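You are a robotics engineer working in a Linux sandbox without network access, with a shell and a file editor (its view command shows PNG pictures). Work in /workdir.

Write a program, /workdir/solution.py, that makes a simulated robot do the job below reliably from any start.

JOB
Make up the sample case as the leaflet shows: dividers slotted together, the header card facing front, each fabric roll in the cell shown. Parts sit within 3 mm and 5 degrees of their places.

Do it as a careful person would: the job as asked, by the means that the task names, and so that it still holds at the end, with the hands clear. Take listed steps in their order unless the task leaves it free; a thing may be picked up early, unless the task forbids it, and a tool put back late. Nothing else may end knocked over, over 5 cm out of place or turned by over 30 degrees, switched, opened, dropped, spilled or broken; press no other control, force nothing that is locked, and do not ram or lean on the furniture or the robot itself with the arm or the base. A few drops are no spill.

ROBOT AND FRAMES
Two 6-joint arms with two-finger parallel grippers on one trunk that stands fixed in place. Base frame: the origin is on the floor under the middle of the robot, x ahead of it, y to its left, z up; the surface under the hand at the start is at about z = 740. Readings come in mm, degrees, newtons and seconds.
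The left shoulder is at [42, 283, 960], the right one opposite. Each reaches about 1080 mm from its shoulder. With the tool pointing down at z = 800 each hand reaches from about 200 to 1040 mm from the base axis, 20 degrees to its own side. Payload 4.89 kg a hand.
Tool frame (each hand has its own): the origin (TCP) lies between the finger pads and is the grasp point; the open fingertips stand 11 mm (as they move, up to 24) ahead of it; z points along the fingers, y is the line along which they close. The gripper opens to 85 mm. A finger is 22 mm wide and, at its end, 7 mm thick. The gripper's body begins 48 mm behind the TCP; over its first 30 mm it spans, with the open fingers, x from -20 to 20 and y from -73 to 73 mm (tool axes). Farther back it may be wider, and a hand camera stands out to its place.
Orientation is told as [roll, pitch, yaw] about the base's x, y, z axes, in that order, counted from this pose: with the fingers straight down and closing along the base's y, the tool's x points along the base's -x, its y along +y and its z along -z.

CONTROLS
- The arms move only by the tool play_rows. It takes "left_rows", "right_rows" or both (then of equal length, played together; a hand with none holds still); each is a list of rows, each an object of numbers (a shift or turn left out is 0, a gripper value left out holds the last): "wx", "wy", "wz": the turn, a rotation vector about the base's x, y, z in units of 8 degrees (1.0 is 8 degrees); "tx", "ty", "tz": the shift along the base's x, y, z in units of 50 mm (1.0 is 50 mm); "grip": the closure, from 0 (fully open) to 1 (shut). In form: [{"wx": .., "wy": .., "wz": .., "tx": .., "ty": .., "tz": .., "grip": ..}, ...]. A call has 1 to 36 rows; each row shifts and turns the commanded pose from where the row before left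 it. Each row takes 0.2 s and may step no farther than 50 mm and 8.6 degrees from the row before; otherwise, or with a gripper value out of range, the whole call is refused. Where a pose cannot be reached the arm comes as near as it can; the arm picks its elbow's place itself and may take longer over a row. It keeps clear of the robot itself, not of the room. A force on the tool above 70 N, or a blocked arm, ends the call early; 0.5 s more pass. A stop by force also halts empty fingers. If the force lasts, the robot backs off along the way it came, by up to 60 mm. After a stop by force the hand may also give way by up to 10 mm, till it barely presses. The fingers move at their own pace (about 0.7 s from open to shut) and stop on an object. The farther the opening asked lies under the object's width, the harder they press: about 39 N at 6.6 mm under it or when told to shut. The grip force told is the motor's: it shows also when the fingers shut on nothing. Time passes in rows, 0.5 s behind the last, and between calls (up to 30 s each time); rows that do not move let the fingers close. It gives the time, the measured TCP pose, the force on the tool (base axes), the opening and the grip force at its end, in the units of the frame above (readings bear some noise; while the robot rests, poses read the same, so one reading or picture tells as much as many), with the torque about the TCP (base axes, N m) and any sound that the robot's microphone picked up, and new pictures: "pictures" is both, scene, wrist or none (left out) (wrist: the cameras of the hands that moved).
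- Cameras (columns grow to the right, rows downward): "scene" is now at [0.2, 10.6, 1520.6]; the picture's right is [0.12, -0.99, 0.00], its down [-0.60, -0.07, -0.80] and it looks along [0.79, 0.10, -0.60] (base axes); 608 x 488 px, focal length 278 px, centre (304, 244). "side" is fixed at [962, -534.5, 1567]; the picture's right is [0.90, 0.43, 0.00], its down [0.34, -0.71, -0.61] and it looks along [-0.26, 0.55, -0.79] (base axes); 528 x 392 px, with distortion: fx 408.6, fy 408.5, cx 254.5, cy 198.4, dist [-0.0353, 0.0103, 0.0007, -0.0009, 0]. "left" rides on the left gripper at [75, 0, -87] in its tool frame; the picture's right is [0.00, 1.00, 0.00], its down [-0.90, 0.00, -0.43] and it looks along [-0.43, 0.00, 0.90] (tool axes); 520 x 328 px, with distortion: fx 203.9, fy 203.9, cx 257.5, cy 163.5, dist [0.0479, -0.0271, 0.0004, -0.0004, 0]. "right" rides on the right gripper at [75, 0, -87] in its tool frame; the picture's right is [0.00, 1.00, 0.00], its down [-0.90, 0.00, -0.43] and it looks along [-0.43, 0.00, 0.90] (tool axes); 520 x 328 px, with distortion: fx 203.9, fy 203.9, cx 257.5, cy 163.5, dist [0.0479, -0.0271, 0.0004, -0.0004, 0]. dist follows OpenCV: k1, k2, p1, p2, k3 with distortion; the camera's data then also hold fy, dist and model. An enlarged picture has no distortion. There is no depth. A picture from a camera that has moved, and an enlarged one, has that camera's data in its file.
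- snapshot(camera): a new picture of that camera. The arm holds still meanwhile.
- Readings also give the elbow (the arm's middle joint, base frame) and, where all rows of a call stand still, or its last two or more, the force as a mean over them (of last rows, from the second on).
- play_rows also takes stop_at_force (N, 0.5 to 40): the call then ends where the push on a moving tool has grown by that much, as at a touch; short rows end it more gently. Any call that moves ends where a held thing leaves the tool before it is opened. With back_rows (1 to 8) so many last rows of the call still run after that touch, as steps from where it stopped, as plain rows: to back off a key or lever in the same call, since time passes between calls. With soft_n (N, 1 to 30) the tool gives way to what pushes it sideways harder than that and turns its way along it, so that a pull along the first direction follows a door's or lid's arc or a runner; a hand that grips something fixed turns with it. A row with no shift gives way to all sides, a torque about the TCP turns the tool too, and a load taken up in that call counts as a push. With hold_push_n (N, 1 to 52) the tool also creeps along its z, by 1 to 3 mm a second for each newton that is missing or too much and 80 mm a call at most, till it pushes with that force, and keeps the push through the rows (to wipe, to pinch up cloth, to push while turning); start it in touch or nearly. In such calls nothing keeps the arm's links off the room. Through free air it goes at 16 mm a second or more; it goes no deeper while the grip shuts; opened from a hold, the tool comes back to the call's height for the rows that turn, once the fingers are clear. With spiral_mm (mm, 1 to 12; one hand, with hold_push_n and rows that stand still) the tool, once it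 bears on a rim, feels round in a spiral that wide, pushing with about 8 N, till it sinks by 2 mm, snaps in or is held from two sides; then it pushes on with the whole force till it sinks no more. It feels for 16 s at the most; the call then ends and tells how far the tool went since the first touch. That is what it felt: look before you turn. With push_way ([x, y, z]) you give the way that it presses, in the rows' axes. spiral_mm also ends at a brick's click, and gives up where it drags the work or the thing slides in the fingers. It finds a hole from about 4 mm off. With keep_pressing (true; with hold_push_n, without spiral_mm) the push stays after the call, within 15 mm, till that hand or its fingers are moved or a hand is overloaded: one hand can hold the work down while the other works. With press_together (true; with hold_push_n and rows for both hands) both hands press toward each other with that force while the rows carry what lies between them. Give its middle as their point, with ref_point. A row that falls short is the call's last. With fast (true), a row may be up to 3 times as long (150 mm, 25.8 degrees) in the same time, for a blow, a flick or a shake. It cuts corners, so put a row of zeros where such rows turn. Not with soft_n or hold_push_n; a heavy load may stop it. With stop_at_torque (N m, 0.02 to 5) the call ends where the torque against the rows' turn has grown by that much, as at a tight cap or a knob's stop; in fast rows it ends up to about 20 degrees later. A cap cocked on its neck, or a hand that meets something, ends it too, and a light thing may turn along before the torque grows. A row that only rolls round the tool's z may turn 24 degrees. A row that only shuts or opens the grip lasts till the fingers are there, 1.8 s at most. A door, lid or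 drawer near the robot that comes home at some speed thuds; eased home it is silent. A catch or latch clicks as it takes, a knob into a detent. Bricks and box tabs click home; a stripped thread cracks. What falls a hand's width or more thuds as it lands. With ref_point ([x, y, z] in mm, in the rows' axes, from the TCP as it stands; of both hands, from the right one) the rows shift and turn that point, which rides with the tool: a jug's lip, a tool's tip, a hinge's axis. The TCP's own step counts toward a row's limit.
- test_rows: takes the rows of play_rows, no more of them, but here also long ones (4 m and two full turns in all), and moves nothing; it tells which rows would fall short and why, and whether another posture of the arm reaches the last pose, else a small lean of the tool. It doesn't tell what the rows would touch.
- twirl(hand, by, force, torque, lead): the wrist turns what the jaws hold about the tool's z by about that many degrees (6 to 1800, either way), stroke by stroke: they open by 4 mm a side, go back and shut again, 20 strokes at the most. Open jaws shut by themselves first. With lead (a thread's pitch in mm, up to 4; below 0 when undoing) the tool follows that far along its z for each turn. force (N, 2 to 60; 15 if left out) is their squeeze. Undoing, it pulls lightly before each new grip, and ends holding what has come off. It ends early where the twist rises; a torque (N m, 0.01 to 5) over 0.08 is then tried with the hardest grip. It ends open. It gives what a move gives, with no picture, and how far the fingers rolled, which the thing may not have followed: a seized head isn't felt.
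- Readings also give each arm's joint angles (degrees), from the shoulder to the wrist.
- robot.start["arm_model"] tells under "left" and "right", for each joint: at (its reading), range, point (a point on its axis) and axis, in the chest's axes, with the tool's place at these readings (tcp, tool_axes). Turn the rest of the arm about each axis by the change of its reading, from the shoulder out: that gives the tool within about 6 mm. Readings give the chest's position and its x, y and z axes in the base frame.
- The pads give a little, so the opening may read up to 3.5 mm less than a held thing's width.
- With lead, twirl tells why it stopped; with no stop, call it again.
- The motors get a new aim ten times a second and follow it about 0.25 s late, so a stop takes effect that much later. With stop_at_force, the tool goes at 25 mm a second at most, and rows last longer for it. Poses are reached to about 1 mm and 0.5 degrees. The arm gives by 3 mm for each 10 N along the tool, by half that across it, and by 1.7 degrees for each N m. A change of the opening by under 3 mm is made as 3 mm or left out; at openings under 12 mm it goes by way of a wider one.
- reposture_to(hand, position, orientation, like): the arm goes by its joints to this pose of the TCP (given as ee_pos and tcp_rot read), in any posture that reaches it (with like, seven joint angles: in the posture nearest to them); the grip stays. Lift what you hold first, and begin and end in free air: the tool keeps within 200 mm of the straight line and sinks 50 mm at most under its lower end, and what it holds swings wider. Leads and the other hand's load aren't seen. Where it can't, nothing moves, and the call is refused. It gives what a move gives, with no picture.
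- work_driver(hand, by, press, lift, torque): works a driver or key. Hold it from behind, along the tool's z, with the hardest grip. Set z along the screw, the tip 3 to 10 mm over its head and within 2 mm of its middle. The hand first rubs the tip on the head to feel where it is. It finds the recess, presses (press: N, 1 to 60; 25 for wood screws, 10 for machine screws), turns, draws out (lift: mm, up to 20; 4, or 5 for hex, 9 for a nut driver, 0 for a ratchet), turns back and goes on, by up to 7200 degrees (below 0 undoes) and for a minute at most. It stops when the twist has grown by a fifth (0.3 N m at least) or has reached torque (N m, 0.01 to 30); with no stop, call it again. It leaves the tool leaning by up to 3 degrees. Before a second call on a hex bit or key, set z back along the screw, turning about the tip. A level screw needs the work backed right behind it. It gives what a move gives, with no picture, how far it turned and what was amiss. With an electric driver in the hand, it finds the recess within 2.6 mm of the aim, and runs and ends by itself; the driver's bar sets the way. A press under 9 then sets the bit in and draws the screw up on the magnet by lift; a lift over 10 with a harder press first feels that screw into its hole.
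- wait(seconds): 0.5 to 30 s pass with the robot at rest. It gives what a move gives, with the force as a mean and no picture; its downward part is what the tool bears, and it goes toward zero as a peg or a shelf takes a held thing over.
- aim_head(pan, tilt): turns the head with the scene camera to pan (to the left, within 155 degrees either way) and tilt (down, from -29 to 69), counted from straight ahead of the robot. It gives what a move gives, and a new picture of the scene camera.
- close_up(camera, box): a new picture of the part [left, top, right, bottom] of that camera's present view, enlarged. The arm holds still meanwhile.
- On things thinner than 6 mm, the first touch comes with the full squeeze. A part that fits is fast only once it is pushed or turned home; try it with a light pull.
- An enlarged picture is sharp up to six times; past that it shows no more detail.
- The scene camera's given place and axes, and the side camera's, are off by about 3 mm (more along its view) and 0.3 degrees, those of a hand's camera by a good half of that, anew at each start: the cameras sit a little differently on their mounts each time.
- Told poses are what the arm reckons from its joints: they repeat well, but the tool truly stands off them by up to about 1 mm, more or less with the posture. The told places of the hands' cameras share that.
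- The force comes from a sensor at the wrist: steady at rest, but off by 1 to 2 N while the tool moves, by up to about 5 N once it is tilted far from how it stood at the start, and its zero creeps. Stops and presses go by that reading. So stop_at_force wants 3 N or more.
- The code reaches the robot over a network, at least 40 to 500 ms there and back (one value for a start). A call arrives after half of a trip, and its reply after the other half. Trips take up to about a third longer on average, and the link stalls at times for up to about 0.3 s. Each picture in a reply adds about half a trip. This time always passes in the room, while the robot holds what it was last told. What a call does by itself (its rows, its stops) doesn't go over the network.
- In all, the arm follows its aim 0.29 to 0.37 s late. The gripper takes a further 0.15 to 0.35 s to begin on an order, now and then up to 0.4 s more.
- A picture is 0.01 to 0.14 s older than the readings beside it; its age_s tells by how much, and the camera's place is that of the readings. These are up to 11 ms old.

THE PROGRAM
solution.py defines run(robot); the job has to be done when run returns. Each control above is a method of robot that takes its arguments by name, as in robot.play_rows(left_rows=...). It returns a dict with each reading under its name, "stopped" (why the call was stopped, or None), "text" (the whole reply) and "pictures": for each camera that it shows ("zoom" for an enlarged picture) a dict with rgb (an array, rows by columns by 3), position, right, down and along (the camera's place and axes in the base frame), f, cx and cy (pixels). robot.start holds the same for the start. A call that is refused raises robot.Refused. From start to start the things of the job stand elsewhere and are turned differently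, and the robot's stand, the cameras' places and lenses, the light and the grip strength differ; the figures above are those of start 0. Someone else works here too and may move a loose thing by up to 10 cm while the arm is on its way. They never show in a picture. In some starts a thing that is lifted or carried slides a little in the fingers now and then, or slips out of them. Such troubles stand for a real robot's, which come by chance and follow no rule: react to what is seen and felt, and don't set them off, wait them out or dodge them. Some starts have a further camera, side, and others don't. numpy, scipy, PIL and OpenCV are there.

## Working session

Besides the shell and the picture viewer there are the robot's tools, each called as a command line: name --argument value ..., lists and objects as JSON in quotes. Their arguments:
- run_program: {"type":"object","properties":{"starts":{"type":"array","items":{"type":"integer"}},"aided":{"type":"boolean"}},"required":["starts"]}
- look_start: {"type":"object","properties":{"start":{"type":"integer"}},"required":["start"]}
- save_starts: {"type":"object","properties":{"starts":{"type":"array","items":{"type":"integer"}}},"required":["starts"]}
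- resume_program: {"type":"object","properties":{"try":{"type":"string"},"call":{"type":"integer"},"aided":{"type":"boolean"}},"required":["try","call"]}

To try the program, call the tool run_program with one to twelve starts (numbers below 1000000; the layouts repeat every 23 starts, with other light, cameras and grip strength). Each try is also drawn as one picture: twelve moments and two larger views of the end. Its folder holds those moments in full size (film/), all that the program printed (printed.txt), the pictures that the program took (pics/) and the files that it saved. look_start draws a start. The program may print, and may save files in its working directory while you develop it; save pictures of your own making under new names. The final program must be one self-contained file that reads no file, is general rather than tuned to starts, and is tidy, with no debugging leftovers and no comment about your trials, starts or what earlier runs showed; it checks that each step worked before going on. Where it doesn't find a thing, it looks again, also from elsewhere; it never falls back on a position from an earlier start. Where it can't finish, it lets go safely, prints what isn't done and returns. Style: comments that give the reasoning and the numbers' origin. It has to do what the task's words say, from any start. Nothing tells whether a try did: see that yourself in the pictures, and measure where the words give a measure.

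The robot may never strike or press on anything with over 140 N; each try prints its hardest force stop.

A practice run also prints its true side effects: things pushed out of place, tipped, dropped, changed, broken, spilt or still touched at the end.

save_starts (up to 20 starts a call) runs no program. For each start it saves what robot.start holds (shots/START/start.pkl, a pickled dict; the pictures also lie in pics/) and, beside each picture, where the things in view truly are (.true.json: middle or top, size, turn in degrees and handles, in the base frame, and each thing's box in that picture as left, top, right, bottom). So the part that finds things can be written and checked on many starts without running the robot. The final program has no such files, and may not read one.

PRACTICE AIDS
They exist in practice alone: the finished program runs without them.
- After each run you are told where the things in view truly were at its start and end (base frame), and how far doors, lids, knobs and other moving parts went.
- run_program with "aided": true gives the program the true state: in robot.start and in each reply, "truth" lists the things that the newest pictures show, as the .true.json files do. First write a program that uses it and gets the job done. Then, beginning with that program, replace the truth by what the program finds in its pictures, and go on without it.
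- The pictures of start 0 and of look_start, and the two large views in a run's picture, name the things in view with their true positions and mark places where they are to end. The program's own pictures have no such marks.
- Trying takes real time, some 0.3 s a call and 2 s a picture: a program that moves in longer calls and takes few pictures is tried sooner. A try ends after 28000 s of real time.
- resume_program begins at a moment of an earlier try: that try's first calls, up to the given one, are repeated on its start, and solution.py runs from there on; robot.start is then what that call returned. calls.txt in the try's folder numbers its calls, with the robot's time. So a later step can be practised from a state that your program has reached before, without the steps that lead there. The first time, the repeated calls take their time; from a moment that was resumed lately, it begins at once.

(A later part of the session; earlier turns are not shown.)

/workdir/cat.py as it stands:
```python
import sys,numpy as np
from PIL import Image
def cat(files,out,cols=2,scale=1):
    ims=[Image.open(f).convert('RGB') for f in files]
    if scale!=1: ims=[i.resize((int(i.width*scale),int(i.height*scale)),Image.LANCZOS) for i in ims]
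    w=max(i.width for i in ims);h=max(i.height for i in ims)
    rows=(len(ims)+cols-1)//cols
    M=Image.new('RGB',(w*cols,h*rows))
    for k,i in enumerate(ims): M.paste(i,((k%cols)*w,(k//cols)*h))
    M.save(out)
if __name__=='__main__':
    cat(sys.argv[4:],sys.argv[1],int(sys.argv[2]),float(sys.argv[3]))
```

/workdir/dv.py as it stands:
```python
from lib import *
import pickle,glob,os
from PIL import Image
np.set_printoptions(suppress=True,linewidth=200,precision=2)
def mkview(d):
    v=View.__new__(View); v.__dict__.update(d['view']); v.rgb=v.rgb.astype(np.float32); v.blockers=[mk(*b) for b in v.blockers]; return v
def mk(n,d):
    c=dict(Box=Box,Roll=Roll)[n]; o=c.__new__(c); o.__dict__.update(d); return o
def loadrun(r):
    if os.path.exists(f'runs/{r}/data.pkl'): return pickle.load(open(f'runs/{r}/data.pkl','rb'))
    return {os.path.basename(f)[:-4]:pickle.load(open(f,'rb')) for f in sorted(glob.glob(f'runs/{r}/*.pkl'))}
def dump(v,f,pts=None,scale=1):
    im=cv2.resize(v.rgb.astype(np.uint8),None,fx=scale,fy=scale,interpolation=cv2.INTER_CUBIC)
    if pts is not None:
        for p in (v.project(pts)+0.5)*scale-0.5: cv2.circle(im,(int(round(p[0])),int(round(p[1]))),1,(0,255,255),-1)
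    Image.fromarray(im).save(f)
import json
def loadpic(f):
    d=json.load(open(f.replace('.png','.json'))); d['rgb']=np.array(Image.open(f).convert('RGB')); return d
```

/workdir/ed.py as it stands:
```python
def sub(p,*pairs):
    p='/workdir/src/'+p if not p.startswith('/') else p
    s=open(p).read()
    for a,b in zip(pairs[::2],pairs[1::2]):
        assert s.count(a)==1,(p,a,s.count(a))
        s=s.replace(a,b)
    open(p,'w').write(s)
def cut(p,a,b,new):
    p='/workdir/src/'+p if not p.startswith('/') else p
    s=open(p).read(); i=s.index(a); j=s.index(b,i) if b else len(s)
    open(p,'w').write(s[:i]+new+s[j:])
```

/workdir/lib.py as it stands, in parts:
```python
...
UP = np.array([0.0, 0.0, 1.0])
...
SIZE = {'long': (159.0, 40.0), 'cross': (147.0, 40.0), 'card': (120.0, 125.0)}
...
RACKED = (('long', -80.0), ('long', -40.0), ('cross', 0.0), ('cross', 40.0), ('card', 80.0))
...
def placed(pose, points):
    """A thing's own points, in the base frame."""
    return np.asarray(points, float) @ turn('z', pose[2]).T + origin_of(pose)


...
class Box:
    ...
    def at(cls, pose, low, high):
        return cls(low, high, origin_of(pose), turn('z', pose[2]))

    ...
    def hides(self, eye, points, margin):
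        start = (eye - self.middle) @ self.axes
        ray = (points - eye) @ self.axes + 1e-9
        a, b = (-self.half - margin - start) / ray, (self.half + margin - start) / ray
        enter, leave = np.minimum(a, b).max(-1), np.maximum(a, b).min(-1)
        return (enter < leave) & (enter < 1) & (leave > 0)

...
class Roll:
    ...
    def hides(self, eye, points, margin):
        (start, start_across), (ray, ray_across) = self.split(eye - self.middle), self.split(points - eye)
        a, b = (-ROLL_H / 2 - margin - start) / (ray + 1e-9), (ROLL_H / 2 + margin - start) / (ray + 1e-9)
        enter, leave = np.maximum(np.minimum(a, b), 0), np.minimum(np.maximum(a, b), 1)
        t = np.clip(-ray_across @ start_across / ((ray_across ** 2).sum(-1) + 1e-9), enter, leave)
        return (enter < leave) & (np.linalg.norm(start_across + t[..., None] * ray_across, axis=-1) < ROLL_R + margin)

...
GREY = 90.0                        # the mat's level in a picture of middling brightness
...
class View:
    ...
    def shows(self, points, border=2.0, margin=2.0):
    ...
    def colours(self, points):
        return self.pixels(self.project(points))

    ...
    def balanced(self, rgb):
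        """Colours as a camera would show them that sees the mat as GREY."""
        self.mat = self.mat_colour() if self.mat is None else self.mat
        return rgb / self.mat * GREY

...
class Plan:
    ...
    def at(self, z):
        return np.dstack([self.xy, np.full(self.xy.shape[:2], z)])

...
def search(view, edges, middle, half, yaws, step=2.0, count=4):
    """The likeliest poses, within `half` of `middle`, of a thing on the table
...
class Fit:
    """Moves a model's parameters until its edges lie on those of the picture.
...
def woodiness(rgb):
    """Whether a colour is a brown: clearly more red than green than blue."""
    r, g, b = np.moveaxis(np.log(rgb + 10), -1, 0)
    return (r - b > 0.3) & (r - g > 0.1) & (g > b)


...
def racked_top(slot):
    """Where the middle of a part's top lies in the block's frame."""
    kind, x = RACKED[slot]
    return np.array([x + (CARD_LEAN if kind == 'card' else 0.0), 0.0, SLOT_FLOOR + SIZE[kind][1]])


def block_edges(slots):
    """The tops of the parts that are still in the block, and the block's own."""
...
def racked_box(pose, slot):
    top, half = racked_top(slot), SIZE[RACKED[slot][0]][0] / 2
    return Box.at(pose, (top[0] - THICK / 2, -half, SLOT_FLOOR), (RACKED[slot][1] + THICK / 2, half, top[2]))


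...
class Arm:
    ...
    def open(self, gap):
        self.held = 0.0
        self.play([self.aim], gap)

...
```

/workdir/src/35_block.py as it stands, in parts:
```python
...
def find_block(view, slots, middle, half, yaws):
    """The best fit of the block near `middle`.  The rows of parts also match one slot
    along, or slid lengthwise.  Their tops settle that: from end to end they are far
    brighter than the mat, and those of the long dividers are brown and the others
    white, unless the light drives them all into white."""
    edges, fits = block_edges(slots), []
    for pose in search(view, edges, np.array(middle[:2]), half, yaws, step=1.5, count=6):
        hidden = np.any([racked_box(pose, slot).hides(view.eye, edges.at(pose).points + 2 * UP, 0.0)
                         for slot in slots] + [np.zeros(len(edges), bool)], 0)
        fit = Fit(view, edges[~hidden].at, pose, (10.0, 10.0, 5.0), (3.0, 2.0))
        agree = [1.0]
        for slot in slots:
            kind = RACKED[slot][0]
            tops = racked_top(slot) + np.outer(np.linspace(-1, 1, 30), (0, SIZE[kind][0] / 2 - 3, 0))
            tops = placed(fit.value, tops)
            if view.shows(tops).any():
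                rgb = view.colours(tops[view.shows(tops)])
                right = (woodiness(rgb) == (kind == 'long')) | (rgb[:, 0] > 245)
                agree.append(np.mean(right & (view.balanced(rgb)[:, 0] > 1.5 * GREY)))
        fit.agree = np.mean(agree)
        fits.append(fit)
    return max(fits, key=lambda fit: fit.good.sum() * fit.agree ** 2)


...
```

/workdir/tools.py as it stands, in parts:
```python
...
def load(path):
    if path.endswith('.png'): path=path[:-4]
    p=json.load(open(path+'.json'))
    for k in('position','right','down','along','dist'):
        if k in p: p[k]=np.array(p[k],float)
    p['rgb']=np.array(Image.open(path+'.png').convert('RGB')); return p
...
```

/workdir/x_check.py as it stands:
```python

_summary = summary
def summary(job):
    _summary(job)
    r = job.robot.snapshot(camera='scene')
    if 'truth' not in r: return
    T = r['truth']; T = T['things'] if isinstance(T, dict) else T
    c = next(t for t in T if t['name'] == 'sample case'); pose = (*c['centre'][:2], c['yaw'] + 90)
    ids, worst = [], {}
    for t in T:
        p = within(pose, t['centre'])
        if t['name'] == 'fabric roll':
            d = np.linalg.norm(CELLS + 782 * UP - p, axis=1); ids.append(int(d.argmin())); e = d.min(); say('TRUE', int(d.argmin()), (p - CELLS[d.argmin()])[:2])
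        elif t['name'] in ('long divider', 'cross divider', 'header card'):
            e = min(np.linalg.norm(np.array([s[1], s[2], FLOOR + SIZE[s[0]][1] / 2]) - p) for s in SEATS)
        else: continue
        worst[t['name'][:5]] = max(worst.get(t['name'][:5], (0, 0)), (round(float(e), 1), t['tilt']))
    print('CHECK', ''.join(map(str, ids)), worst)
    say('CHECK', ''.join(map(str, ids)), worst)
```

```bash
cd /workdir; cat src/20_view.py; cat src/60_plan.py
```

```text
# ---------------------------------------------------------------- pictures

GREY = 90.0                        # the mat's level in a picture of middling brightness


def tint_distance(a, b):
    """How unlike two colours are, however brightly each is lit."""
    ratios = np.log(a + 12.0) - np.log(b + 12.0)
    return np.linalg.norm(ratios - ratios.mean(-1, keepdims=True), axis=-1)


class View:
    """A picture with its camera.  `mount` corrects the camera's told place
    (three shifts in mm, three turns in degrees, along its own axes), and
    `blockers` are things that are known to stand in the line of sight."""

    def __init__(self, picture, mount=np.zeros(6), blockers=(), mat=None):
        self.rgb = np.asarray(picture['rgb'], np.float32)
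        self.height, self.width = self.rgb.shape[:2]
        self.told_eye = np.array(picture['position'], float)
        self.told_axes = np.array([picture[k] for k in ('right', 'down', 'along')], float)
        self.f = np.array([picture['f'], picture.get('fy', picture['f'])], float)
        self.centre = np.array([picture['cx'], picture['cy']], float) - 0.5
        self.dist = picture.get('dist')
        self.blockers, self.mat = list(blockers), mat
        self.remount(mount)

    def remount(self, mount):
        self.eye = self.told_eye + mount[:3] @ self.told_axes
        self.axes = Rotation.from_rotvec(mount[3:], degrees=True).as_matrix() @ self.told_axes

    def project(self, points):
        d = (np.asarray(points, float) - self.eye) @ self.axes.T
        xy = d[..., :2] / np.maximum(d[..., 2:], 1.0)
        if self.dist is not None:
            k1, k2, p1, p2, k3 = self.dist
            x, y = xy[..., 0], xy[..., 1]
            r2 = np.minimum(x * x + y * y, 2.5)     # the lens model ends at the picture's corner
            g = 1 + r2 * (k1 + r2 * (k2 + r2 * k3))
            xy = np.stack([x * g + 2 * p1 * x * y + p2 * (r2 + 2 * x * x),
                           y * g + p1 * (r2 + 2 * y * y) + 2 * p2 * x * y], -1)
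        return xy * self.f + self.centre

    def mm_per_pixel(self, points):
        return (np.asarray(points, float) - self.eye) @ self.axes[2] / self.f[0]

    def shows(self, points, border=2.0, margin=2.0):
        points = np.asarray(points, float)
        flat = points.reshape(-1, 3)
        px = self.project(flat)
        seen = (px > border).all(1) & (px < [self.width - 1 - border, self.height - 1 - border]).all(1)
        for thing in self.blockers:
            seen[seen] = ~thing.hides(self.eye, flat[seen], margin)
        return seen.reshape(points.shape[:-1])

    def pixels(self, px, image=None):
        image = self.rgb if image is None else image
        grid = np.clip(px, -9, 9999).reshape(len(px), -1, 2).astype(np.float32)
        values = cv2.remap(image, grid, None, cv2.INTER_LINEAR, borderMode=cv2.BORDER_REPLICATE)
        return values.reshape(px.shape[:-1] + image.shape[2:])

    def colours(self, points):
        return self.pixels(self.project(points))

    def mat_colour(self):
        """The commonest colour on the table is the grey mat's: it shows the
        camera's colour cast and brightness."""
        image, seen = Plan((800.0, 0.0), 350.0, 5.0).draw(self, TABLE)
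        pixels = image[seen & (tint_distance(image, np.zeros(3)) < 0.22)]
        return np.median(pixels, 0) if len(pixels) > 30 else np.full(3, GREY)

    def balanced(self, rgb):
        """Colours as a camera would show them that sees the mat as GREY."""
        self.mat = self.mat_colour() if self.mat is None else self.mat
        return rgb / self.mat * GREY

    def silhouette(self, things):
        mask = np.zeros((self.height, self.width), np.uint8)
        for thing in things:
            corners = np.round(16 * self.project(thing.skin(12.0)).clip(-3000, 3000)).astype(np.int32)
            cv2.fillConvexPoly(mask, cv2.convexHull(corners), 1, shift=4)
        return mask > 0


class Plan:
    """A square of the table's plan, onto which pictures are redrawn at a given
    height: what lies at that height then shows in its true shape and place."""

    def __init__(self, middle, half, step):
        self.step = step
        ticks = np.arange(-half, half + step / 2, step)
        self.xy = np.stack(np.meshgrid(middle[0] + ticks, middle[1] + ticks), -1)

    def at(self, z):
        return np.dstack([self.xy, np.full(self.xy.shape[:2], z)])

    def draw(self, view, z):
        points = self.at(z)
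        coarser = self.step / max(float(view.mm_per_pixel(points[len(points) // 2, len(points) // 2])), 0.05)
        image = cv2.GaussianBlur(view.rgb, (0, 0), float(np.clip(0.4 * coarser, 0.3, 4.0)))
        return view.pixels(view.project(points), image), view.shows(points)

    def slopes(self, view, z):
        """The direction in which the red channel rises (wood and card are
        brighter in it than the mat), with strong edges counting no more than
        fair ones."""
        image, seen = self.draw(view, z)
        red = np.log(image[..., 0] + 20)
        g = np.dstack([cv2.Sobel(red, cv2.CV_32F, 1, 0), cv2.Sobel(red, cv2.CV_32F, 0, 1)]) / 8
        g /= np.sqrt((g ** 2).sum(-1, keepdims=True) + 0.05 ** 2)
        return g * seen[..., None]

    def peaks(self, score, count, apart):
        """Row and column of the best local maxima, the best first."""
        tops = np.argwhere(score == ndimage.maximum_filter(score, int(apart / self.step) | 1))
        return tops[np.argsort(-score[tops[:, 0], tops[:, 1]])[:count]]


def stamp(offsets, values):
    """A correlation kernel that holds `values` at these offsets (in pixels)."""
    n = int(np.abs(offsets).max()) + 2
    kernel = np.zeros((2 * n + 1, 2 * n + 1), np.float32)
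    low = np.floor(offsets + n).astype(int)
    for corner in ((0, 0), (0, 1), (1, 0), (1, 1)):
        share = np.prod(1 - np.abs(offsets + n - low - corner), axis=1)
        np.add.at(kernel, (low[:, 1] + corner[1], low[:, 0] + corner[0]), share * values)
    return kernel


def correlate(image, kernel):
    return cv2.filter2D(np.ascontiguousarray(image, np.float32), -1, kernel, borderType=cv2.BORDER_CONSTANT)


class Edges:
    """Short pieces of a thing's edges: each has a point, the edge's direction
    and the direction across it toward the brighter (or the thing's own) side."""

    def __init__(self, points=np.zeros((0, 3)), along=np.zeros((0, 3)), inward=np.zeros((0, 3))):
        self.points, self.along, self.inward = points, along, inward

    @classmethod
    def line(cls, a, b, inward, step=4.0):
        a, b = np.array(a, float), np.array(b, float)
        n = max(1, int(round(np.linalg.norm(b - a) / step)))
        points = a + (np.arange(n)[:, None] + 0.5) / n * (b - a)
        return cls(points, np.tile(unit(b - a), (n, 1)), np.tile(np.array(inward, float), (n, 1)))

    def __add__(self, other):
        return Edges(*[np.vstack(pair) for pair in zip(self.arrays(), other.arrays())])

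    def __getitem__(self, which):
        return Edges(*[a[which] for a in self.arrays()])

    def __len__(self):
        return len(self.points)

    def arrays(self):
        return self.points, self.along, self.inward

    def moved(self, origin, axes):
        return Edges(self.points @ axes.T + origin, self.along @ axes.T, self.inward @ axes.T)

    def at(self, pose):
        return self.moved(origin_of(pose), turn('z', pose[2]))


def search(view, edges, middle, half, yaws, step=2.0, count=4):
    """The likeliest poses, within `half` of `middle`, of a thing on the table
    whose upper faces have these level edges."""
    size = np.linalg.norm(edges.points[:, :2], axis=1).max()
    plan = Plan(middle, half + size, step)
    levels = np.unique(edges.points[:, 2])
    slopes = [plan.slopes(view, z) for z in levels]
    scores = []
    for yaw in yaws:
        turned, score = edges.at((0.0, 0.0, yaw)), 0.0
        for z, g in zip(levels, slopes):
            part = turned[edges.points[:, 2] == z]
            for k in (0, 1):
                score = score + correlate(g[..., k], stamp(part.points[:, :2] / step, part.inward[:, k]))
        scores.append(score / len(edges))
    best, which = np.max(scores, 0), np.argmax(scores, 0)
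    best[np.abs(plan.xy - middle[:2]).max(-1) > half] = -1
    return [np.append(plan.xy[i, j], yaws[which[i, j]]) for i, j in plan.peaks(best, count, 16.0)]


def rising_red(profiles):
    """How clearly each profile steps up in red toward its inward end."""
    red = profiles[..., 0]
    return np.gradient(red, axis=1) / (red.max(1, keepdims=True) + 20)


def trace(view, edges, reach, response=rising_red, width=1.5, floor=0.01):
    """Look across each edge piece, up to `reach` mm either way, for the real
    edge.  Gives the pixels found, the normals there, which pieces were in view
    and which of them showed an edge."""
    px = view.project(edges.points)
    tangent = view.project(edges.points + 0.5 * width * edges.along) - px
    normal = unit(tangent) @ np.array([[0.0, 1.0], [-1.0, 0.0]])
    normal *= np.where(((view.project(edges.points + 0.5 * edges.inward) - px) * normal).sum(1) < 0, -1, 1)[:, None]
    span = np.maximum(reach / np.maximum(view.mm_per_pixel(edges.points), 0.02), 1.5)
    n = int(np.ceil(np.percentile(span, 90))) + 3
    t = np.arange(-n, n + 0.25, 0.5)
    grid = (px[:, None, None] + t[None, :, None, None] * normal[:, None, None]
            + np.linspace(-2, 2, 5)[None, None, :, None] * tangent[:, None, None])
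    profiles = ndimage.gaussian_filter1d(view.pixels(grid).mean(2), 1.6, axis=1, mode='nearest')
    r = 2 * response(profiles)
    crest = np.zeros(r.shape, bool)
    crest[:, 1:-1] = (r[:, 1:-1] >= r[:, :-2]) & (r[:, 1:-1] > r[:, 2:])
    near = 1 - 0.5 * (t / span[:, None]) ** 2       # of two like edges, the nearer one
    k = np.clip(np.argmax(np.where(crest & (np.abs(t) <= span[:, None]), r * near, -1), 1), 1, len(t) - 2)
    i = np.arange(len(k))
    a, b, c = r[i, k - 1], r[i, k], r[i, k + 1]
    offset = t[k] + 0.25 * (a - c) / np.minimum(a - 2 * b + c, -1e-9)
    seen = view.shows(edges.points, border=4.0)
    found = seen & crest[i, k] & (np.abs(t[k]) <= span) & (b > floor)
    return px + np.where(found, offset, 0.0)[:, None] * normal, normal, seen, found


class Fit:
    """Moves a model's parameters until its edges lie on those of the picture.
    `spread` is how far each may stray from its guess where the picture does not
    tell.  `support` is the share of the edges in view that were then found in
    their place, and `error` is each parameter's standard error.  A blurred camera
    makes bright faces swell, so that is fitted too, in pixels."""

    def __init__(self, view, model, guess, spread, reaches=(4.0, 2.5, 1.5), response=rising_red):
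        guess, spread = np.append(guess, 0.0), np.append(spread, 0.5 if response is rising_red else 0.001)
        best = guess
        for reach in reaches:
            edges = model(best[:-1])
            px, normal, seen, found = trace(view, edges, reach, response)
            mm = view.mm_per_pixel(edges.points)
            weight = found * mm / np.maximum(0.1 * reach, 0.4 * mm)

            def misses(x):
                return (((view.project(model(x[:-1]).points) - px) * normal).sum(1) - x[-1]) * weight

            def cost(x):
                m = misses(x)
                return np.append(np.sign(m) * np.sqrt(np.log1p(m * m)), (x - guess) / spread)

            best = least_squares(cost, best, method='lm', x_scale=spread, max_nfev=150).x
        self.value, self.pixels, self.normals = best[:-1], px + best[-1] * normal, normal
        self.swell = best[-1]
        self.seen, self.good = seen, found & (np.abs(misses(best)) < 2.5)
        self.support = self.good.sum() / max(seen.sum(), 1)
        slope = np.array([(misses(best + 0.01 * d) - misses(best))[self.good] / 0.01 for d in np.eye(len(best))])
        self.error = np.sqrt(np.diag(np.linalg.inv(slope @ slope.T + np.diag(spread ** -2.0))))[:-1]


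# ---------------------------------------------------------------- planning

# Where the flat parts go in the case: kind, x, y, and the hand's yaw against the
# case's.  The hand's camera then looks along the part, from the right or the front.
SEATS = (('long', LONG_X[0], 0.0, 90.0), ('long', LONG_X[1], 0.0, 90.0),
         ('card', CARD_X, 0.0, 90.0),
         ('cross', CELL_X[1], CROSS_Y[0], 0.0), ('cross', CELL_X[1], CROSS_Y[1], 0.0))
# The slot that each is taken from.  The card leaves the block before the cross
# dividers, as it stands where the gripper has to be for them.
TAKEN_FROM = (0, 1, 4, 3, 2)
PART_DEPTH = 16.0                  # of the fingertips under a flat part's top
CARD_TILT = -25.0                  # a lean toward the left shoulder adds 50 mm of reach

# The cells, numbered like DISCS, are filled away from the card and from the left.
# A hand that leans in from the front right then has no roll under it.
CELLS = np.array([(x, y, 0.0) for x in CELL_X for y in CELL_Y])
FILL_ORDER = (0, 1, 3, 2, 4, 6, 5, 7, 8)
ROLL_DEPTH = 15.0                  # of the fingertips under a roll's top
LEANS = (28.0, 34.0, 14.0, 0.0)    # more would bring the camera down onto other rolls
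# A fallen roll takes other leans too.  Held crosswise it can only be laid down again.
CROSSWISE = 90.0
ALL_LEANS = LEANS + (45.0, -14.0, -28.0, -45.0)
PICK_GAP, RELEASE_GAP = 52.0, 46.0
# There is room for the fingers in the corners of a cell.
CELL_YAWS = (40.0, 45.0, 50.0, -40.0, -45.0, -50.0, 135.0, -135.0)

# The middles of the front and side walls, and the hand's yaw to pinch each.
WALLS = ((-79.5, 0.0, 90.0), (CELL_X[1], 80.5, 0.0), (CELL_X[1], -80.5, 0.0))
WALL_GAP = 30.0


def tip_pose(tip, yaw, lean, gap):
    """The hand's pose that has the fingertips at `tip`."""
    pose = tool_pose(tip, yaw, lean)
    return shifted(pose, -fingertip(gap) * tool_axes(pose)[:, 2])


def part_grip(kind, top, yaw):
    """The hand's pose on a flat part whose top's middle is `top`.  A cross divider is
    taken 6 mm past its middle: its near end then lies beyond the camera, like a
    long one's, and shows as a sharp edge."""
    past = 6.0 * way(yaw) if kind == 'cross' else 0.0
    return tip_pose(top + past - PART_DEPTH * UP, yaw, CARD_TILT if kind == 'card' else 0.0, THICK)


def seat_edges(seat):
    """The edges of a flat part's top when it is in place, in the case's frame."""
    kind, x, y, yaw = seat
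    return top_edges(kind, 0.0, FLOOR + SIZE[kind][1]).at((x, y, yaw - 90))


def seat_box(case, seat):
    kind, x, y, yaw = seat
    length, height = SIZE[kind]
    return Box((-length / 2, -THICK / 2, FLOOR), (length / 2, THICK / 2, FLOOR + height),
               placed(case, (x, y, 0.0)), turn('z', case[2] + yaw))


def roll_grip(top, yaw, lean):
    """The hand's pose on a standing roll whose top's middle is `top`."""
    if lean == CROSSWISE:
        return tip_pose(top - ROLL_H / 2 * UP + 7.0 * way(yaw), yaw, lean, 2 * ROLL_R)
    return tip_pose(top - ROLL_DEPTH * UP - 1.5 * way(yaw), yaw, lean, 2 * ROLL_R)


def roomiest(side, poses, gap, things, enough=8.0):
    """Of these poses, the one in reach with most room round the hand on its way
    down, and that room.  The first with `enough` room will do."""
    best = (-99.0, None)
    for pose in poses:
        if reaches(side, shifted(pose, 40 * UP), 4.0):
            near = [thing for thing in things if thing.distance(pose[:3]) < 190]
            room = min(clearance(shifted(pose, up * UP), hand_skin(gap, 4.0), near) for up in (0, 40))
            if room > best[0] + 0.5:
                best = (room, pose)
            if room >= enough:
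                break
    return best


def free_grips(side, roll, lean):
    """Grips on a roll with which the hand leans so once the roll is upright.  One
    that stands can be taken from all sides, best from the shoulder's.  One that has
    fallen is taken across its width with the fingers closing level."""
    outward, top = heading(roll.middle - SHOULDER[side]), roll.middle + ROLL_H / 2 * UP
    if not roll.tilt:
        return [roll_grip(top, outward + 10.0 * k, lean) for k in sorted(range(-12, 13), key=abs)]
    grips = [pitched(roll_grip(top, outward + wrap(heading(sign * end.axis) - outward), lean), end.middle, sign * end.tilt)
             for end in (roll, Roll(roll.middle, -roll.axis)) for sign in (1, -1)]
    # At a greater lean the wrist would come down among the things on the table.
    return [grip for grip in grips if abs(grip[4]) <= 52]


def block_pull(block, slots):
    """How far the block has to come along its own x to bring these parts in reach."""
    for pull in np.arange(0.0, 250.0, 5.0):
        if all(reaches('left', part_grip(RACKED[slot][0], placed(block, racked_top(slot) + (-pull, 0.0, 35.0)),
                                         block[2] + 90), 8.0) for slot in slots):
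            return pull
    raise Trouble('the block is out of reach')


def case_slack(xy, yaw):
    """The least slack of either arm in the work on a case that stands so: it is
    least above the parts and the cells at the back."""
    poses = [('left', part_grip(kind, np.array([x, y, LIP + SIZE[kind][1] + 10]), turned))
             for kind, x, y, turned in SEATS]
    poses += [('right', roll_grip(cell + (FLOOR + 2 * ROLL_H + 10) * UP, 40.0, LEANS[0])) for cell in CELLS[:3]]
    ground = np.concatenate([xy, 0 * xy[..., :1]], -1)
    return np.min([slack(side, ground + placed((0, 0, yaw), pose[:3]), turn('z', yaw) @ tool_axes(pose)[:, 2])
                   for side, pose in poses], 0)


def rectangle_distance(points, low, high):
    middle, half = (np.array(high) + low) / 2, (np.array(high) - low) / 2
    d = np.abs(points - middle) - half
    return np.hypot(*np.maximum(d, 0).T).T + np.minimum(d.max(-1), 0)


def outline(pose, low, high):
    """Points, 12 mm apart, along the sides of a rectangle in a thing's plan."""
    corners = np.array([low, (low[0], high[1]), high, (high[0], low[1]), low], float)
    sides = [np.linspace(a, b, int(np.linalg.norm(b - a) / 12) + 1, endpoint=False)
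             for a, b in zip(corners, corners[1:])]
    return np.vstack(sides) @ turn('z', pose[2])[:2, :2].T + pose[:2]


def wall_grip(case, wall, lean):
    return tip_pose(placed(case, (*wall[:2], RIM - PART_DEPTH)), case[2] + wall[2], lean, CASE_Y - INNER_Y)


def drag_room(xy, yaw, marks, wall=(0.0, 0.0)):
    """How far each of `marks` (points in the plan) is from a case at xy and yaw,
    or from the finger that stands outside this wall of it."""
    local = (marks - xy[..., None, :]) @ turn('z', yaw)[:2, :2]
    return np.minimum(rectangle_distance(local, (-CASE_X, -CASE_Y), (CASE_X, CASE_Y)),
                      np.linalg.norm(local - 1.2 * np.array(wall[:2]), axis=-1) - 12)


def case_routes(case, fixed, rolls, edge, side, lean):
    """Ways for an arm to drag the case to where it faces the robot within both arms'
    reach, the cheapest first, each as (wall, poses of the case).  It has to keep off
    the points `fixed` and behind the table's front edge; rolls are only costly
    to run into, as they can be set aside.  The search runs over a lattice of
    poses, 8 mm by 8 mm by 6 degrees (which moves a wall's middle by 8 mm too),
    and a step costs more the closer it comes to something."""
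    ticks, never = 8.0 * np.arange(-25, 26), 1e6
    xy = np.stack(np.meshgrid(case[0] + ticks, case[1] + ticks, indexing='ij'), -1)
    span = 36 if abs(wrap(case[2])) > 45 else 10
    yaws = wrap(case[2]) + 6.0 * np.arange(-span, span + 1)
    start, routes = (span, 25, 25), []
    askew = np.abs(wrap(yaws) - 5)[:, None, None]
    ready = np.array([case_slack(xy, yaw) >= 12 for yaw in yaws]) & (askew <= 25)
    inside = np.array([xy[..., 0] - np.abs(way(yaw)[:2]) @ (CASE_X, CASE_Y) - edge + 10 for yaw in yaws])
    lengths = np.linalg.norm(np.indices((3, 3, 3)) - 1, axis=0)
    for wall in WALLS:
        grips = [wall_grip((0.0, 0.0, yaw), wall, lean) for yaw in yaws]
        spare = np.array([slack(side, np.dstack([xy, 0 * xy[..., 0]]) + grip[:3], tool_axes(grip)[:, 2])
                          for grip in grips])
        if spare[start] < 8:
            continue
        free = np.minimum(inside, [drag_room(xy, yaw, fixed, wall).min(-1) for yaw in yaws])
        room = np.minimum(free, [drag_room(xy, yaw, rolls, wall).min(-1, initial=99) - ROLL_R for yaw in yaws])
        toll = np.where((free >= min(free[start], 6)) & (spare >= 3), (np.clip(22 - room, 0, 22) / 6) ** 2, never)
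        cost, before = np.full(toll.shape, never), None
        cost[start] = 0.0
        while before is None or (cost < before - 0.01).any():
            before = cost
            cost = np.minimum(cost, ndimage.grey_erosion(cost, structure=-lengths, mode='nearest') + toll)
        # Of the goals, those are better that stand square and have room all round.
        total = np.where(ready & (free > 10), cost + 0.3 * np.clip(35 - room, 0, 35) + 0.1 * askew, never)
        for goal in np.argwhere((total == ndimage.minimum_filter(total, 5)) & (total < never)):
            cells = [goal]
            while cost[tuple(cells[-1])] > 0:
                around = np.clip(cells[-1] + np.argwhere(lengths > 0) - 1, 0, np.array(cost.shape) - 1)
                around = around[cost[tuple(around.T)] < cost[tuple(cells[-1])]]
                cells.append(around[np.argmin(cost[tuple(around.T)] + np.linalg.norm(around - cells[-1], axis=1))])
            routes.append((total[tuple(goal)], wall, np.array([(*xy[i, j], yaws[k]) for k, i, j in cells[::-1]])))
    return [route[1:] for route in sorted(routes, key=lambda route: route[0])]
```

```bash
cd /workdir; cat > t_106.py <<'E'
from dv import *
D=loadrun('026_start106')
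d=D['rack1']; v=mkview(d); print(d['block'], d['pose'])
dump(v,'v/1.png',block_edges([1,2,3,4]).at(d['block']).points,1.5)
d=D['held1']; v=mkview(d)
dump(v,'v/2.png',None,1.5)
d=D['seated2']; v=mkview(d); dump(v,'v/3.png',None,1.5)
d=D['rack0']; v=mkview(d); dump(v,'v/4.png',block_edges([0,1,2,3,4]).at(d['block']).points,1.5)
E
python t_106.py; python cat.py v/a.png 2 1 v/1.png v/2.png v/3.png v/4.png
```

```text
[861.89 246.83  -8.08] [823.6 273.5 840.1   0.1   0.   82.5]
```

View /workdir/v/a.png

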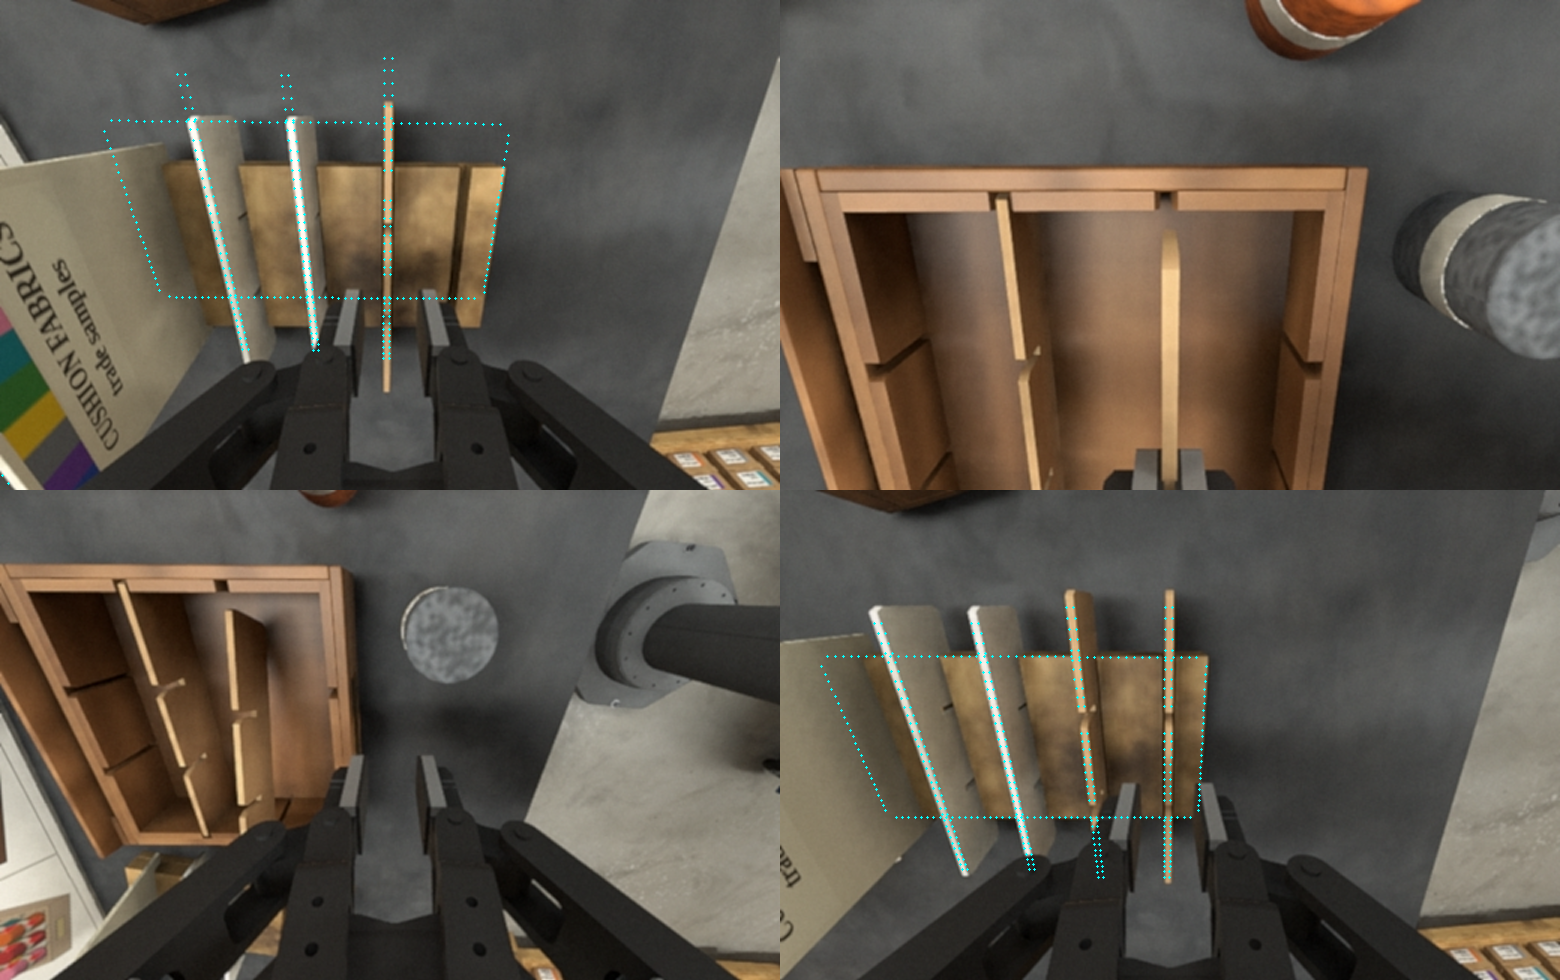

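```bash
cd /workdir; cat > t_106.py <<'E'
from dv import *
D=loadrun('026_start106')
d=D['rack1']; view=mkview(d)
slots=[1,2,3,4]; middle=np.array([863.66,267.94,-7.59]); yaws=middle[2]+np.arange(-4.,5.,2.)
edges=block_edges(slots)
for pose in search(view, edges, np.array(middle[:2]), 24, yaws, step=1.5, count=6)+[middle]:
    hidden = np.any([racked_box(pose, slot).hides(view.eye, edges.at(pose).points + 2 * UP, 0.0) for slot in slots] + [np.zeros(len(edges), bool)], 0)
    fit = Fit(view, edges[~hidden].at, pose, (10.0, 10.0, 5.0), (3.0, 2.0))
    agree=[]
    for slot in slots:
            kind = RACKED[slot][0]
            tops = racked_top(slot) + np.outer(np.linspace(-1, 1, 30), (0, SIZE[kind][0] / 2 - 3, 0))
            tops = placed(fit.value, tops)
            if view.shows(tops).any():
                rgb = view.colours(tops[view.shows(tops)])
                right = (woodiness(rgb) == (kind == 'long')) | (rgb[:, 0] > 245)
                agree.append(np.mean(right & (view.balanced(rgb)[:, 0] > 1.5 * GREY)))
    print(pose,fit.value,fit.good.sum(),fit.seen.sum(),fit.support,agree,fit.error)
E
python t_106.py; cat t_bset2.py
```

```text
[864.98 267.76  -7.59] [864.8  267.69  -8.  ] 231 251 0.9203187250996016 [np.float64(0.9666666666666667), np.float64(1.0), np.float64(1.0), np.float64(0.0)] [0.02 0.05 0.03]
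[861.98 245.26  -7.59] [861.89 246.88  -8.08] 198 276 0.717391304347826 [np.float64(0.8333333333333334), np.float64(0.8461538461538461), np.float64(0.8571428571428571)] [0.03 0.13 0.03]
[887.48 264.76  -7.59] [887.16 264.57  -7.86] 100 227 0.44052863436123346 [np.float64(0.26666666666666666), np.float64(0.0), np.float64(0.0)] [0.04 0.08 0.06]
[840.98 270.76  -7.59] [842.12 270.93  -8.01] 64 219 0.2922374429223744 [np.float64(0.4666666666666667), np.float64(0.0), np.float64(0.0), np.float64(0.0)] [0.06 0.06 0.06]
[842.48 284.26  -5.59] [843.09 284.66  -6.57] 31 181 0.1712707182320442 [np.float64(0.5384615384615384), np.float64(0.0), np.float64(0.0), np.float64(0.0)] [0.08 0.2  0.12]
[971.48 401.26  -9.59] [968.78 400.38  -9.46] 4 36 0.1111111111111111 [np.float64(0.0), np.float64(0.0)] [1.63 1.73 1.25]
[863.66 267.94  -7.59] [864.8 267.7  -8. ] 230 251 0.9163346613545816 [np.float64(0.9666666666666667), np.float64(1.0), np.float64(1.0), np.float64(0.0)] [0.02 0.05 0.03]
from dv import *
R=pickle.load(open('v/bset.pkl','rb'))
want=np.array([1,1,0,0,0],bool)[:,None]
def new(o):
    c=o['cols']; return np.mean([1.0]+list((((woodiness(c)==want)|(c[...,0]>245))&(c[...,0]>1.5*o['mat'][0])).mean(1)))
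def bright(o):
    c=o['cols']; return np.mean([1.0]+list((c[...,0]>1.5*o['mat'][0]).mean(1)))
rows=[]
for s,out in R.items():
    e=min(o['err'] for o in out); best=min(out,key=lambda o:o['err'])
    tr=[o for o in out if np.linalg.norm((o['value']-best['value'])[:2])<6]; wr=[o for o in out if not any(o is t for t in tr)]
    line=f'{s} '; row=[]
    for name,f in (('new2',lambda o:o['good']*new(o)**2),('br2',lambda o:o['good']*bright(o)**2),('g',lambda o:o['good'])):
        t=max(tr,key=f); w=max(wr,key=f); line+=f"| {name} {f(w)/f(t):.2f} (e{w['err']:.0f}) "; row.append(f(w)/f(t))
    rows.append(row)
    if max(row[:2])>0.7 or new(t)<0.9: print(line,f"sup {t['support']:.2f} wrong {max(o['support'] for o in wr):.2f} e {t['err']:.1f} agree {new(t):.2f} {bright(t):.2f}",t['mat'])
print(np.max(rows,0),np.mean(rows,0))
```

```bash
cd /workdir; python - <<'E'
from ed import *
cut('35_block.py','''        agree = [1.0]
        for slot in slots:''','''        fits.append(fit)
    return max(fits, key=lambda fit: fit.good.sum() * fit.agree ** 2)''','''        points = placed(fit.value, tops)
        rgb, seen = view.colours(points), view.shows(points)
        right = ((woodiness(rgb) == brown) | (rgb[..., 0] > 245)) & (view.balanced(rgb)[..., 0] > 1.5 * GREY)
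        fit.agree = 1 - (seen & ~right & racked).sum() / ((seen & racked).sum() + 20)
''')
E
sed -n '/^def find_block/,/^def part_shows/p' src/35_block.py; cat ed.py
```

```text
def find_block(view, slots, middle, half, yaws):
    """The best fit of the block near `middle`.  The rows of parts also match one slot
    along, or slid lengthwise.  Their tops settle that: from end to end they are far
    brighter than the mat, and those of the long dividers are brown and the others
    white, unless the light drives them all into white."""
    edges, fits = block_edges(slots), []
    for pose in search(view, edges, np.array(middle[:2]), half, yaws, step=1.5, count=6):
        hidden = np.any([racked_box(pose, slot).hides(view.eye, edges.at(pose).points + 2 * UP, 0.0)
                         for slot in slots] + [np.zeros(len(edges), bool)], 0)
        fit = Fit(view, edges[~hidden].at, pose, (10.0, 10.0, 5.0), (3.0, 2.0))
        points = placed(fit.value, tops)
        rgb, seen = view.colours(points), view.shows(points)
        right = ((woodiness(rgb) == brown) | (rgb[..., 0] > 245)) & (view.balanced(rgb)[..., 0] > 1.5 * GREY)
        fit.agree = 1 - (seen & ~right & racked).sum() / ((seen & racked).sum() + 20)
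        fits.append(fit)
    return max(fits, key=lambda fit: fit.good.sum() * fit.agree ** 2)


def part_shows(view, block, slot):
def sub(p,*pairs):
    p='/workdir/src/'+p if not p.startswith('/') else p
    s=open(p).read()
    for a,b in zip(pairs[::2],pairs[1::2]):
        assert s.count(a)==1,(p,a,s.count(a))
        s=s.replace(a,b)
    open(p,'w').write(s)
def cut(p,a,b,new):
    p='/workdir/src/'+p if not p.startswith('/') else p
    s=open(p).read(); i=s.index(a); j=s.index(b,i) if b else len(s)
    open(p,'w').write(s[:i]+new+s[j:])
```

```bash
cd /workdir; python - <<'E'
from ed import *
sub('35_block.py','''    edges, fits = block_edges(slots), []
    for pose in search(''','''    edges, fits = block_edges(slots), []
    tops = np.array([racked_top(slot) + np.outer(np.linspace(-1, 1, 30), (0, SIZE[kind][0] / 2 - 3, 0))
                     for slot, (kind, _) in enumerate(RACKED)])
    brown, filled = np.array([[kind == 'long', slot in slots] for slot, (kind, _) in enumerate(RACKED)]).T[..., None]
    for pose in search(''',
'''        rgb, seen = view.colours(points), view.shows(points)
''','''        rgb, seen = view.colours(points), view.shows(points) & filled
''',
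'''(seen & ~right & racked).sum() / ((seen & racked).sum() + 20)''','''(seen & ~right).sum() / (seen.sum() + 30)''')
E
./build.sh x_dbg.py x_check.py
cat > t_rack2.py <<'E'
from dv import *
import sys,re
rng=np.random.default_rng(0)
order=[0,1,4,3,2]
rows=[]
for f in sorted(glob.glob('runs/02[3-6]*/rack?.pkl'))+sorted(glob.glob('runs/01[5-9]*/rack?.pkl')):
    d=pickle.load(open(f,'rb')); v=mkview(d); slot=int(f[-5]); b=np.array(d['block'])
    slots=order[order.index(slot):]
    g=b+np.array([*rng.uniform(-8,8,2),rng.uniform(-1,1)])
    edges=block_edges(slots)
    fit=find_block(v,slots,g,24,g[2]+np.arange(-4.,5.,2.))
    e=np.linalg.norm((fit.value-b)[:2])
    rows.append((e,fit.support,fit.agree))
    if e>1 or fit.agree<0.8 or fit.support<0.7: print(f,slots,fit.value-b,round(fit.support,2),round(fit.agree,2))
rows=np.array(rows); print(len(rows),np.percentile(rows,[0,5,50,95,100],axis=0))
E
time python t_rack2.py
```

```text
runs/023_start54/rack4.pkl [4, 3, 2] [-0.07  0.29  0.01] 0.76 0.74
runs/023_start72/rack4.pkl [4, 3, 2] [0.16 0.33 0.04] 0.81 0.69
runs/023_start76/rack4.pkl [4, 3, 2] [-0.15  0.38  0.05] 0.78 0.69
runs/023_start77/rack4.pkl [4, 3, 2] [-0.2   0.45  0.05] 0.77 0.71
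runs/024_start84/rack1.pkl [1, 4, 3, 2] [-0.16  3.14  0.17] 0.89 1.0
runs/024_start88/rack0.pkl [0, 1, 4, 3, 2] [ 0.12  0.2  -0.03] 0.69 0.75
runs/024_start88/rack4.pkl [4, 3, 2] [ 0.07  0.23 -0.05] 0.61 0.65
runs/024_start89/rack4.pkl [4, 3, 2] [ 0.04  0.18 -0.04] 0.83 0.69
runs/025_start95/rack1.pkl [1, 4, 3, 2] [-1.29 -1.73 -0.  ] 0.85 0.97
runs/025_start96/rack1.pkl [1, 4, 3, 2] [-0.69  2.59  0.08] 0.98 0.99
runs/026_start102/rack4.pkl [4, 3, 2] [-0.  0. -0.] 0.76 0.72
runs/026_start106/rack1.pkl [1, 4, 3, 2] [ 2.91 20.86  0.08] 0.92 0.98
runs/026_start108/rack3.pkl [3, 2] [-0.75  1.47  0.01] 0.93 1.0Traceback (most recent call last):
  File "/workdir/t_rack2.py", line 11, in <module>
    fit=find_block(v,slots,g,24,g[2]+np.arange(-4.,5.,2.))
  File "/workdir/lib.py", line 572, in find_block
    right = ((woodiness(rgb) == brown) | (rgb[..., 0] > 245)) & (view.balanced(rgb)[..., 0] > 1.5 * GREY)
                                                                 ~~~~~~~~~~~~~^^^^^
  File "/workdir/lib.py", line 255, in balanced
    self.mat = self.mat_colour() if self.mat is None else self.mat
                                    ^^^^^^^^
AttributeError: 'View' object has no attribute 'mat'

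real	1m2.399s
user	1m1.478s
sys	0m0.983s
```

```bash
cd /workdir; cat > t_x.py <<'E'
from dv import *
order=[0,1,4,3,2]
for k,f in enumerate(['runs/024_start84/rack1.pkl','runs/025_start96/rack1.pkl','runs/025_start95/rack1.pkl','runs/024_start88/rack4.pkl']):
    d=pickle.load(open(f,'rb')); v=mkview(d); slot=int(f[-5]); b=np.array(d['block'])
    slots=order[order.index(slot):]
    dump(v,f'v/{k+1}.png',block_edges(slots).at(b).points,1.5)
    for dy in (-6,-3,0,3,6):
        fit=find_block(v,slots,b+(0,dy,0),24,b[2]+np.arange(-4.,5.,2.)); print(f,dy,fit.value-b,fit.support,fit.good.sum())
E
python t_x.py;  python cat.py v/a.png 2 1 v/1.png v/2.png v/3.png v/4.png
```

```text
runs/024_start84/rack1.pkl -6 [-0.15  3.14  0.17] 0.8947368421052632 221
runs/024_start84/rack1.pkl -3 [-0.15  3.14  0.17] 0.8947368421052632 221
runs/024_start84/rack1.pkl 0 [-0.15  3.14  0.17] 0.8947368421052632 221
runs/024_start84/rack1.pkl 3 [-0.15  3.14  0.17] 0.8947368421052632 221
runs/024_start84/rack1.pkl 6 [-0.15  3.14  0.17] 0.8947368421052632 221
runs/025_start96/rack1.pkl -6 [-0.69  2.59  0.08] 0.9799196787148594 244
runs/025_start96/rack1.pkl -3 [-0.69  2.59  0.08] 0.9799196787148594 244
runs/025_start96/rack1.pkl 0 [-0.69  2.59  0.08] 0.9799196787148594 244
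runs/025_start96/rack1.pkl 3 [-0.69  2.59  0.08] 0.9799196787148594 244
runs/025_start96/rack1.pkl 6 [-0.69  2.59  0.08] 0.9799196787148594 244
runs/025_start95/rack1.pkl -6 [0.09 0.39 0.02] 0.951417004048583 235
runs/025_start95/rack1.pkl -3 [0.09 0.39 0.02] 0.951417004048583 235
runs/025_start95/rack1.pkl 0 [0.09 0.39 0.02] 0.951417004048583 235
runs/025_start95/rack1.pkl 3 [0.09 0.39 0.02] 0.951417004048583 235
runs/025_start95/rack1.pkl 6 [0.09 0.39 0.02] 0.951417004048583 235
runs/024_start88/rack4.pkl -6 [ 0.06  0.22 -0.04] 0.6088709677419355 151
runs/024_start88/rack4.pkl -3 [ 0.06  0.22 -0.04] 0.6088709677419355 151
runs/024_start88/rack4.pkl 0 [ 0.06  0.22 -0.04] 0.6088709677419355 151
runs/024_start88/rack4.pkl 3 [ 0.06  0.22 -0.04] 0.6088709677419355 151
runs/024_start88/rack4.pkl 6 [ 0.06  0.22 -0.04] 0.6088709677419355 151
```

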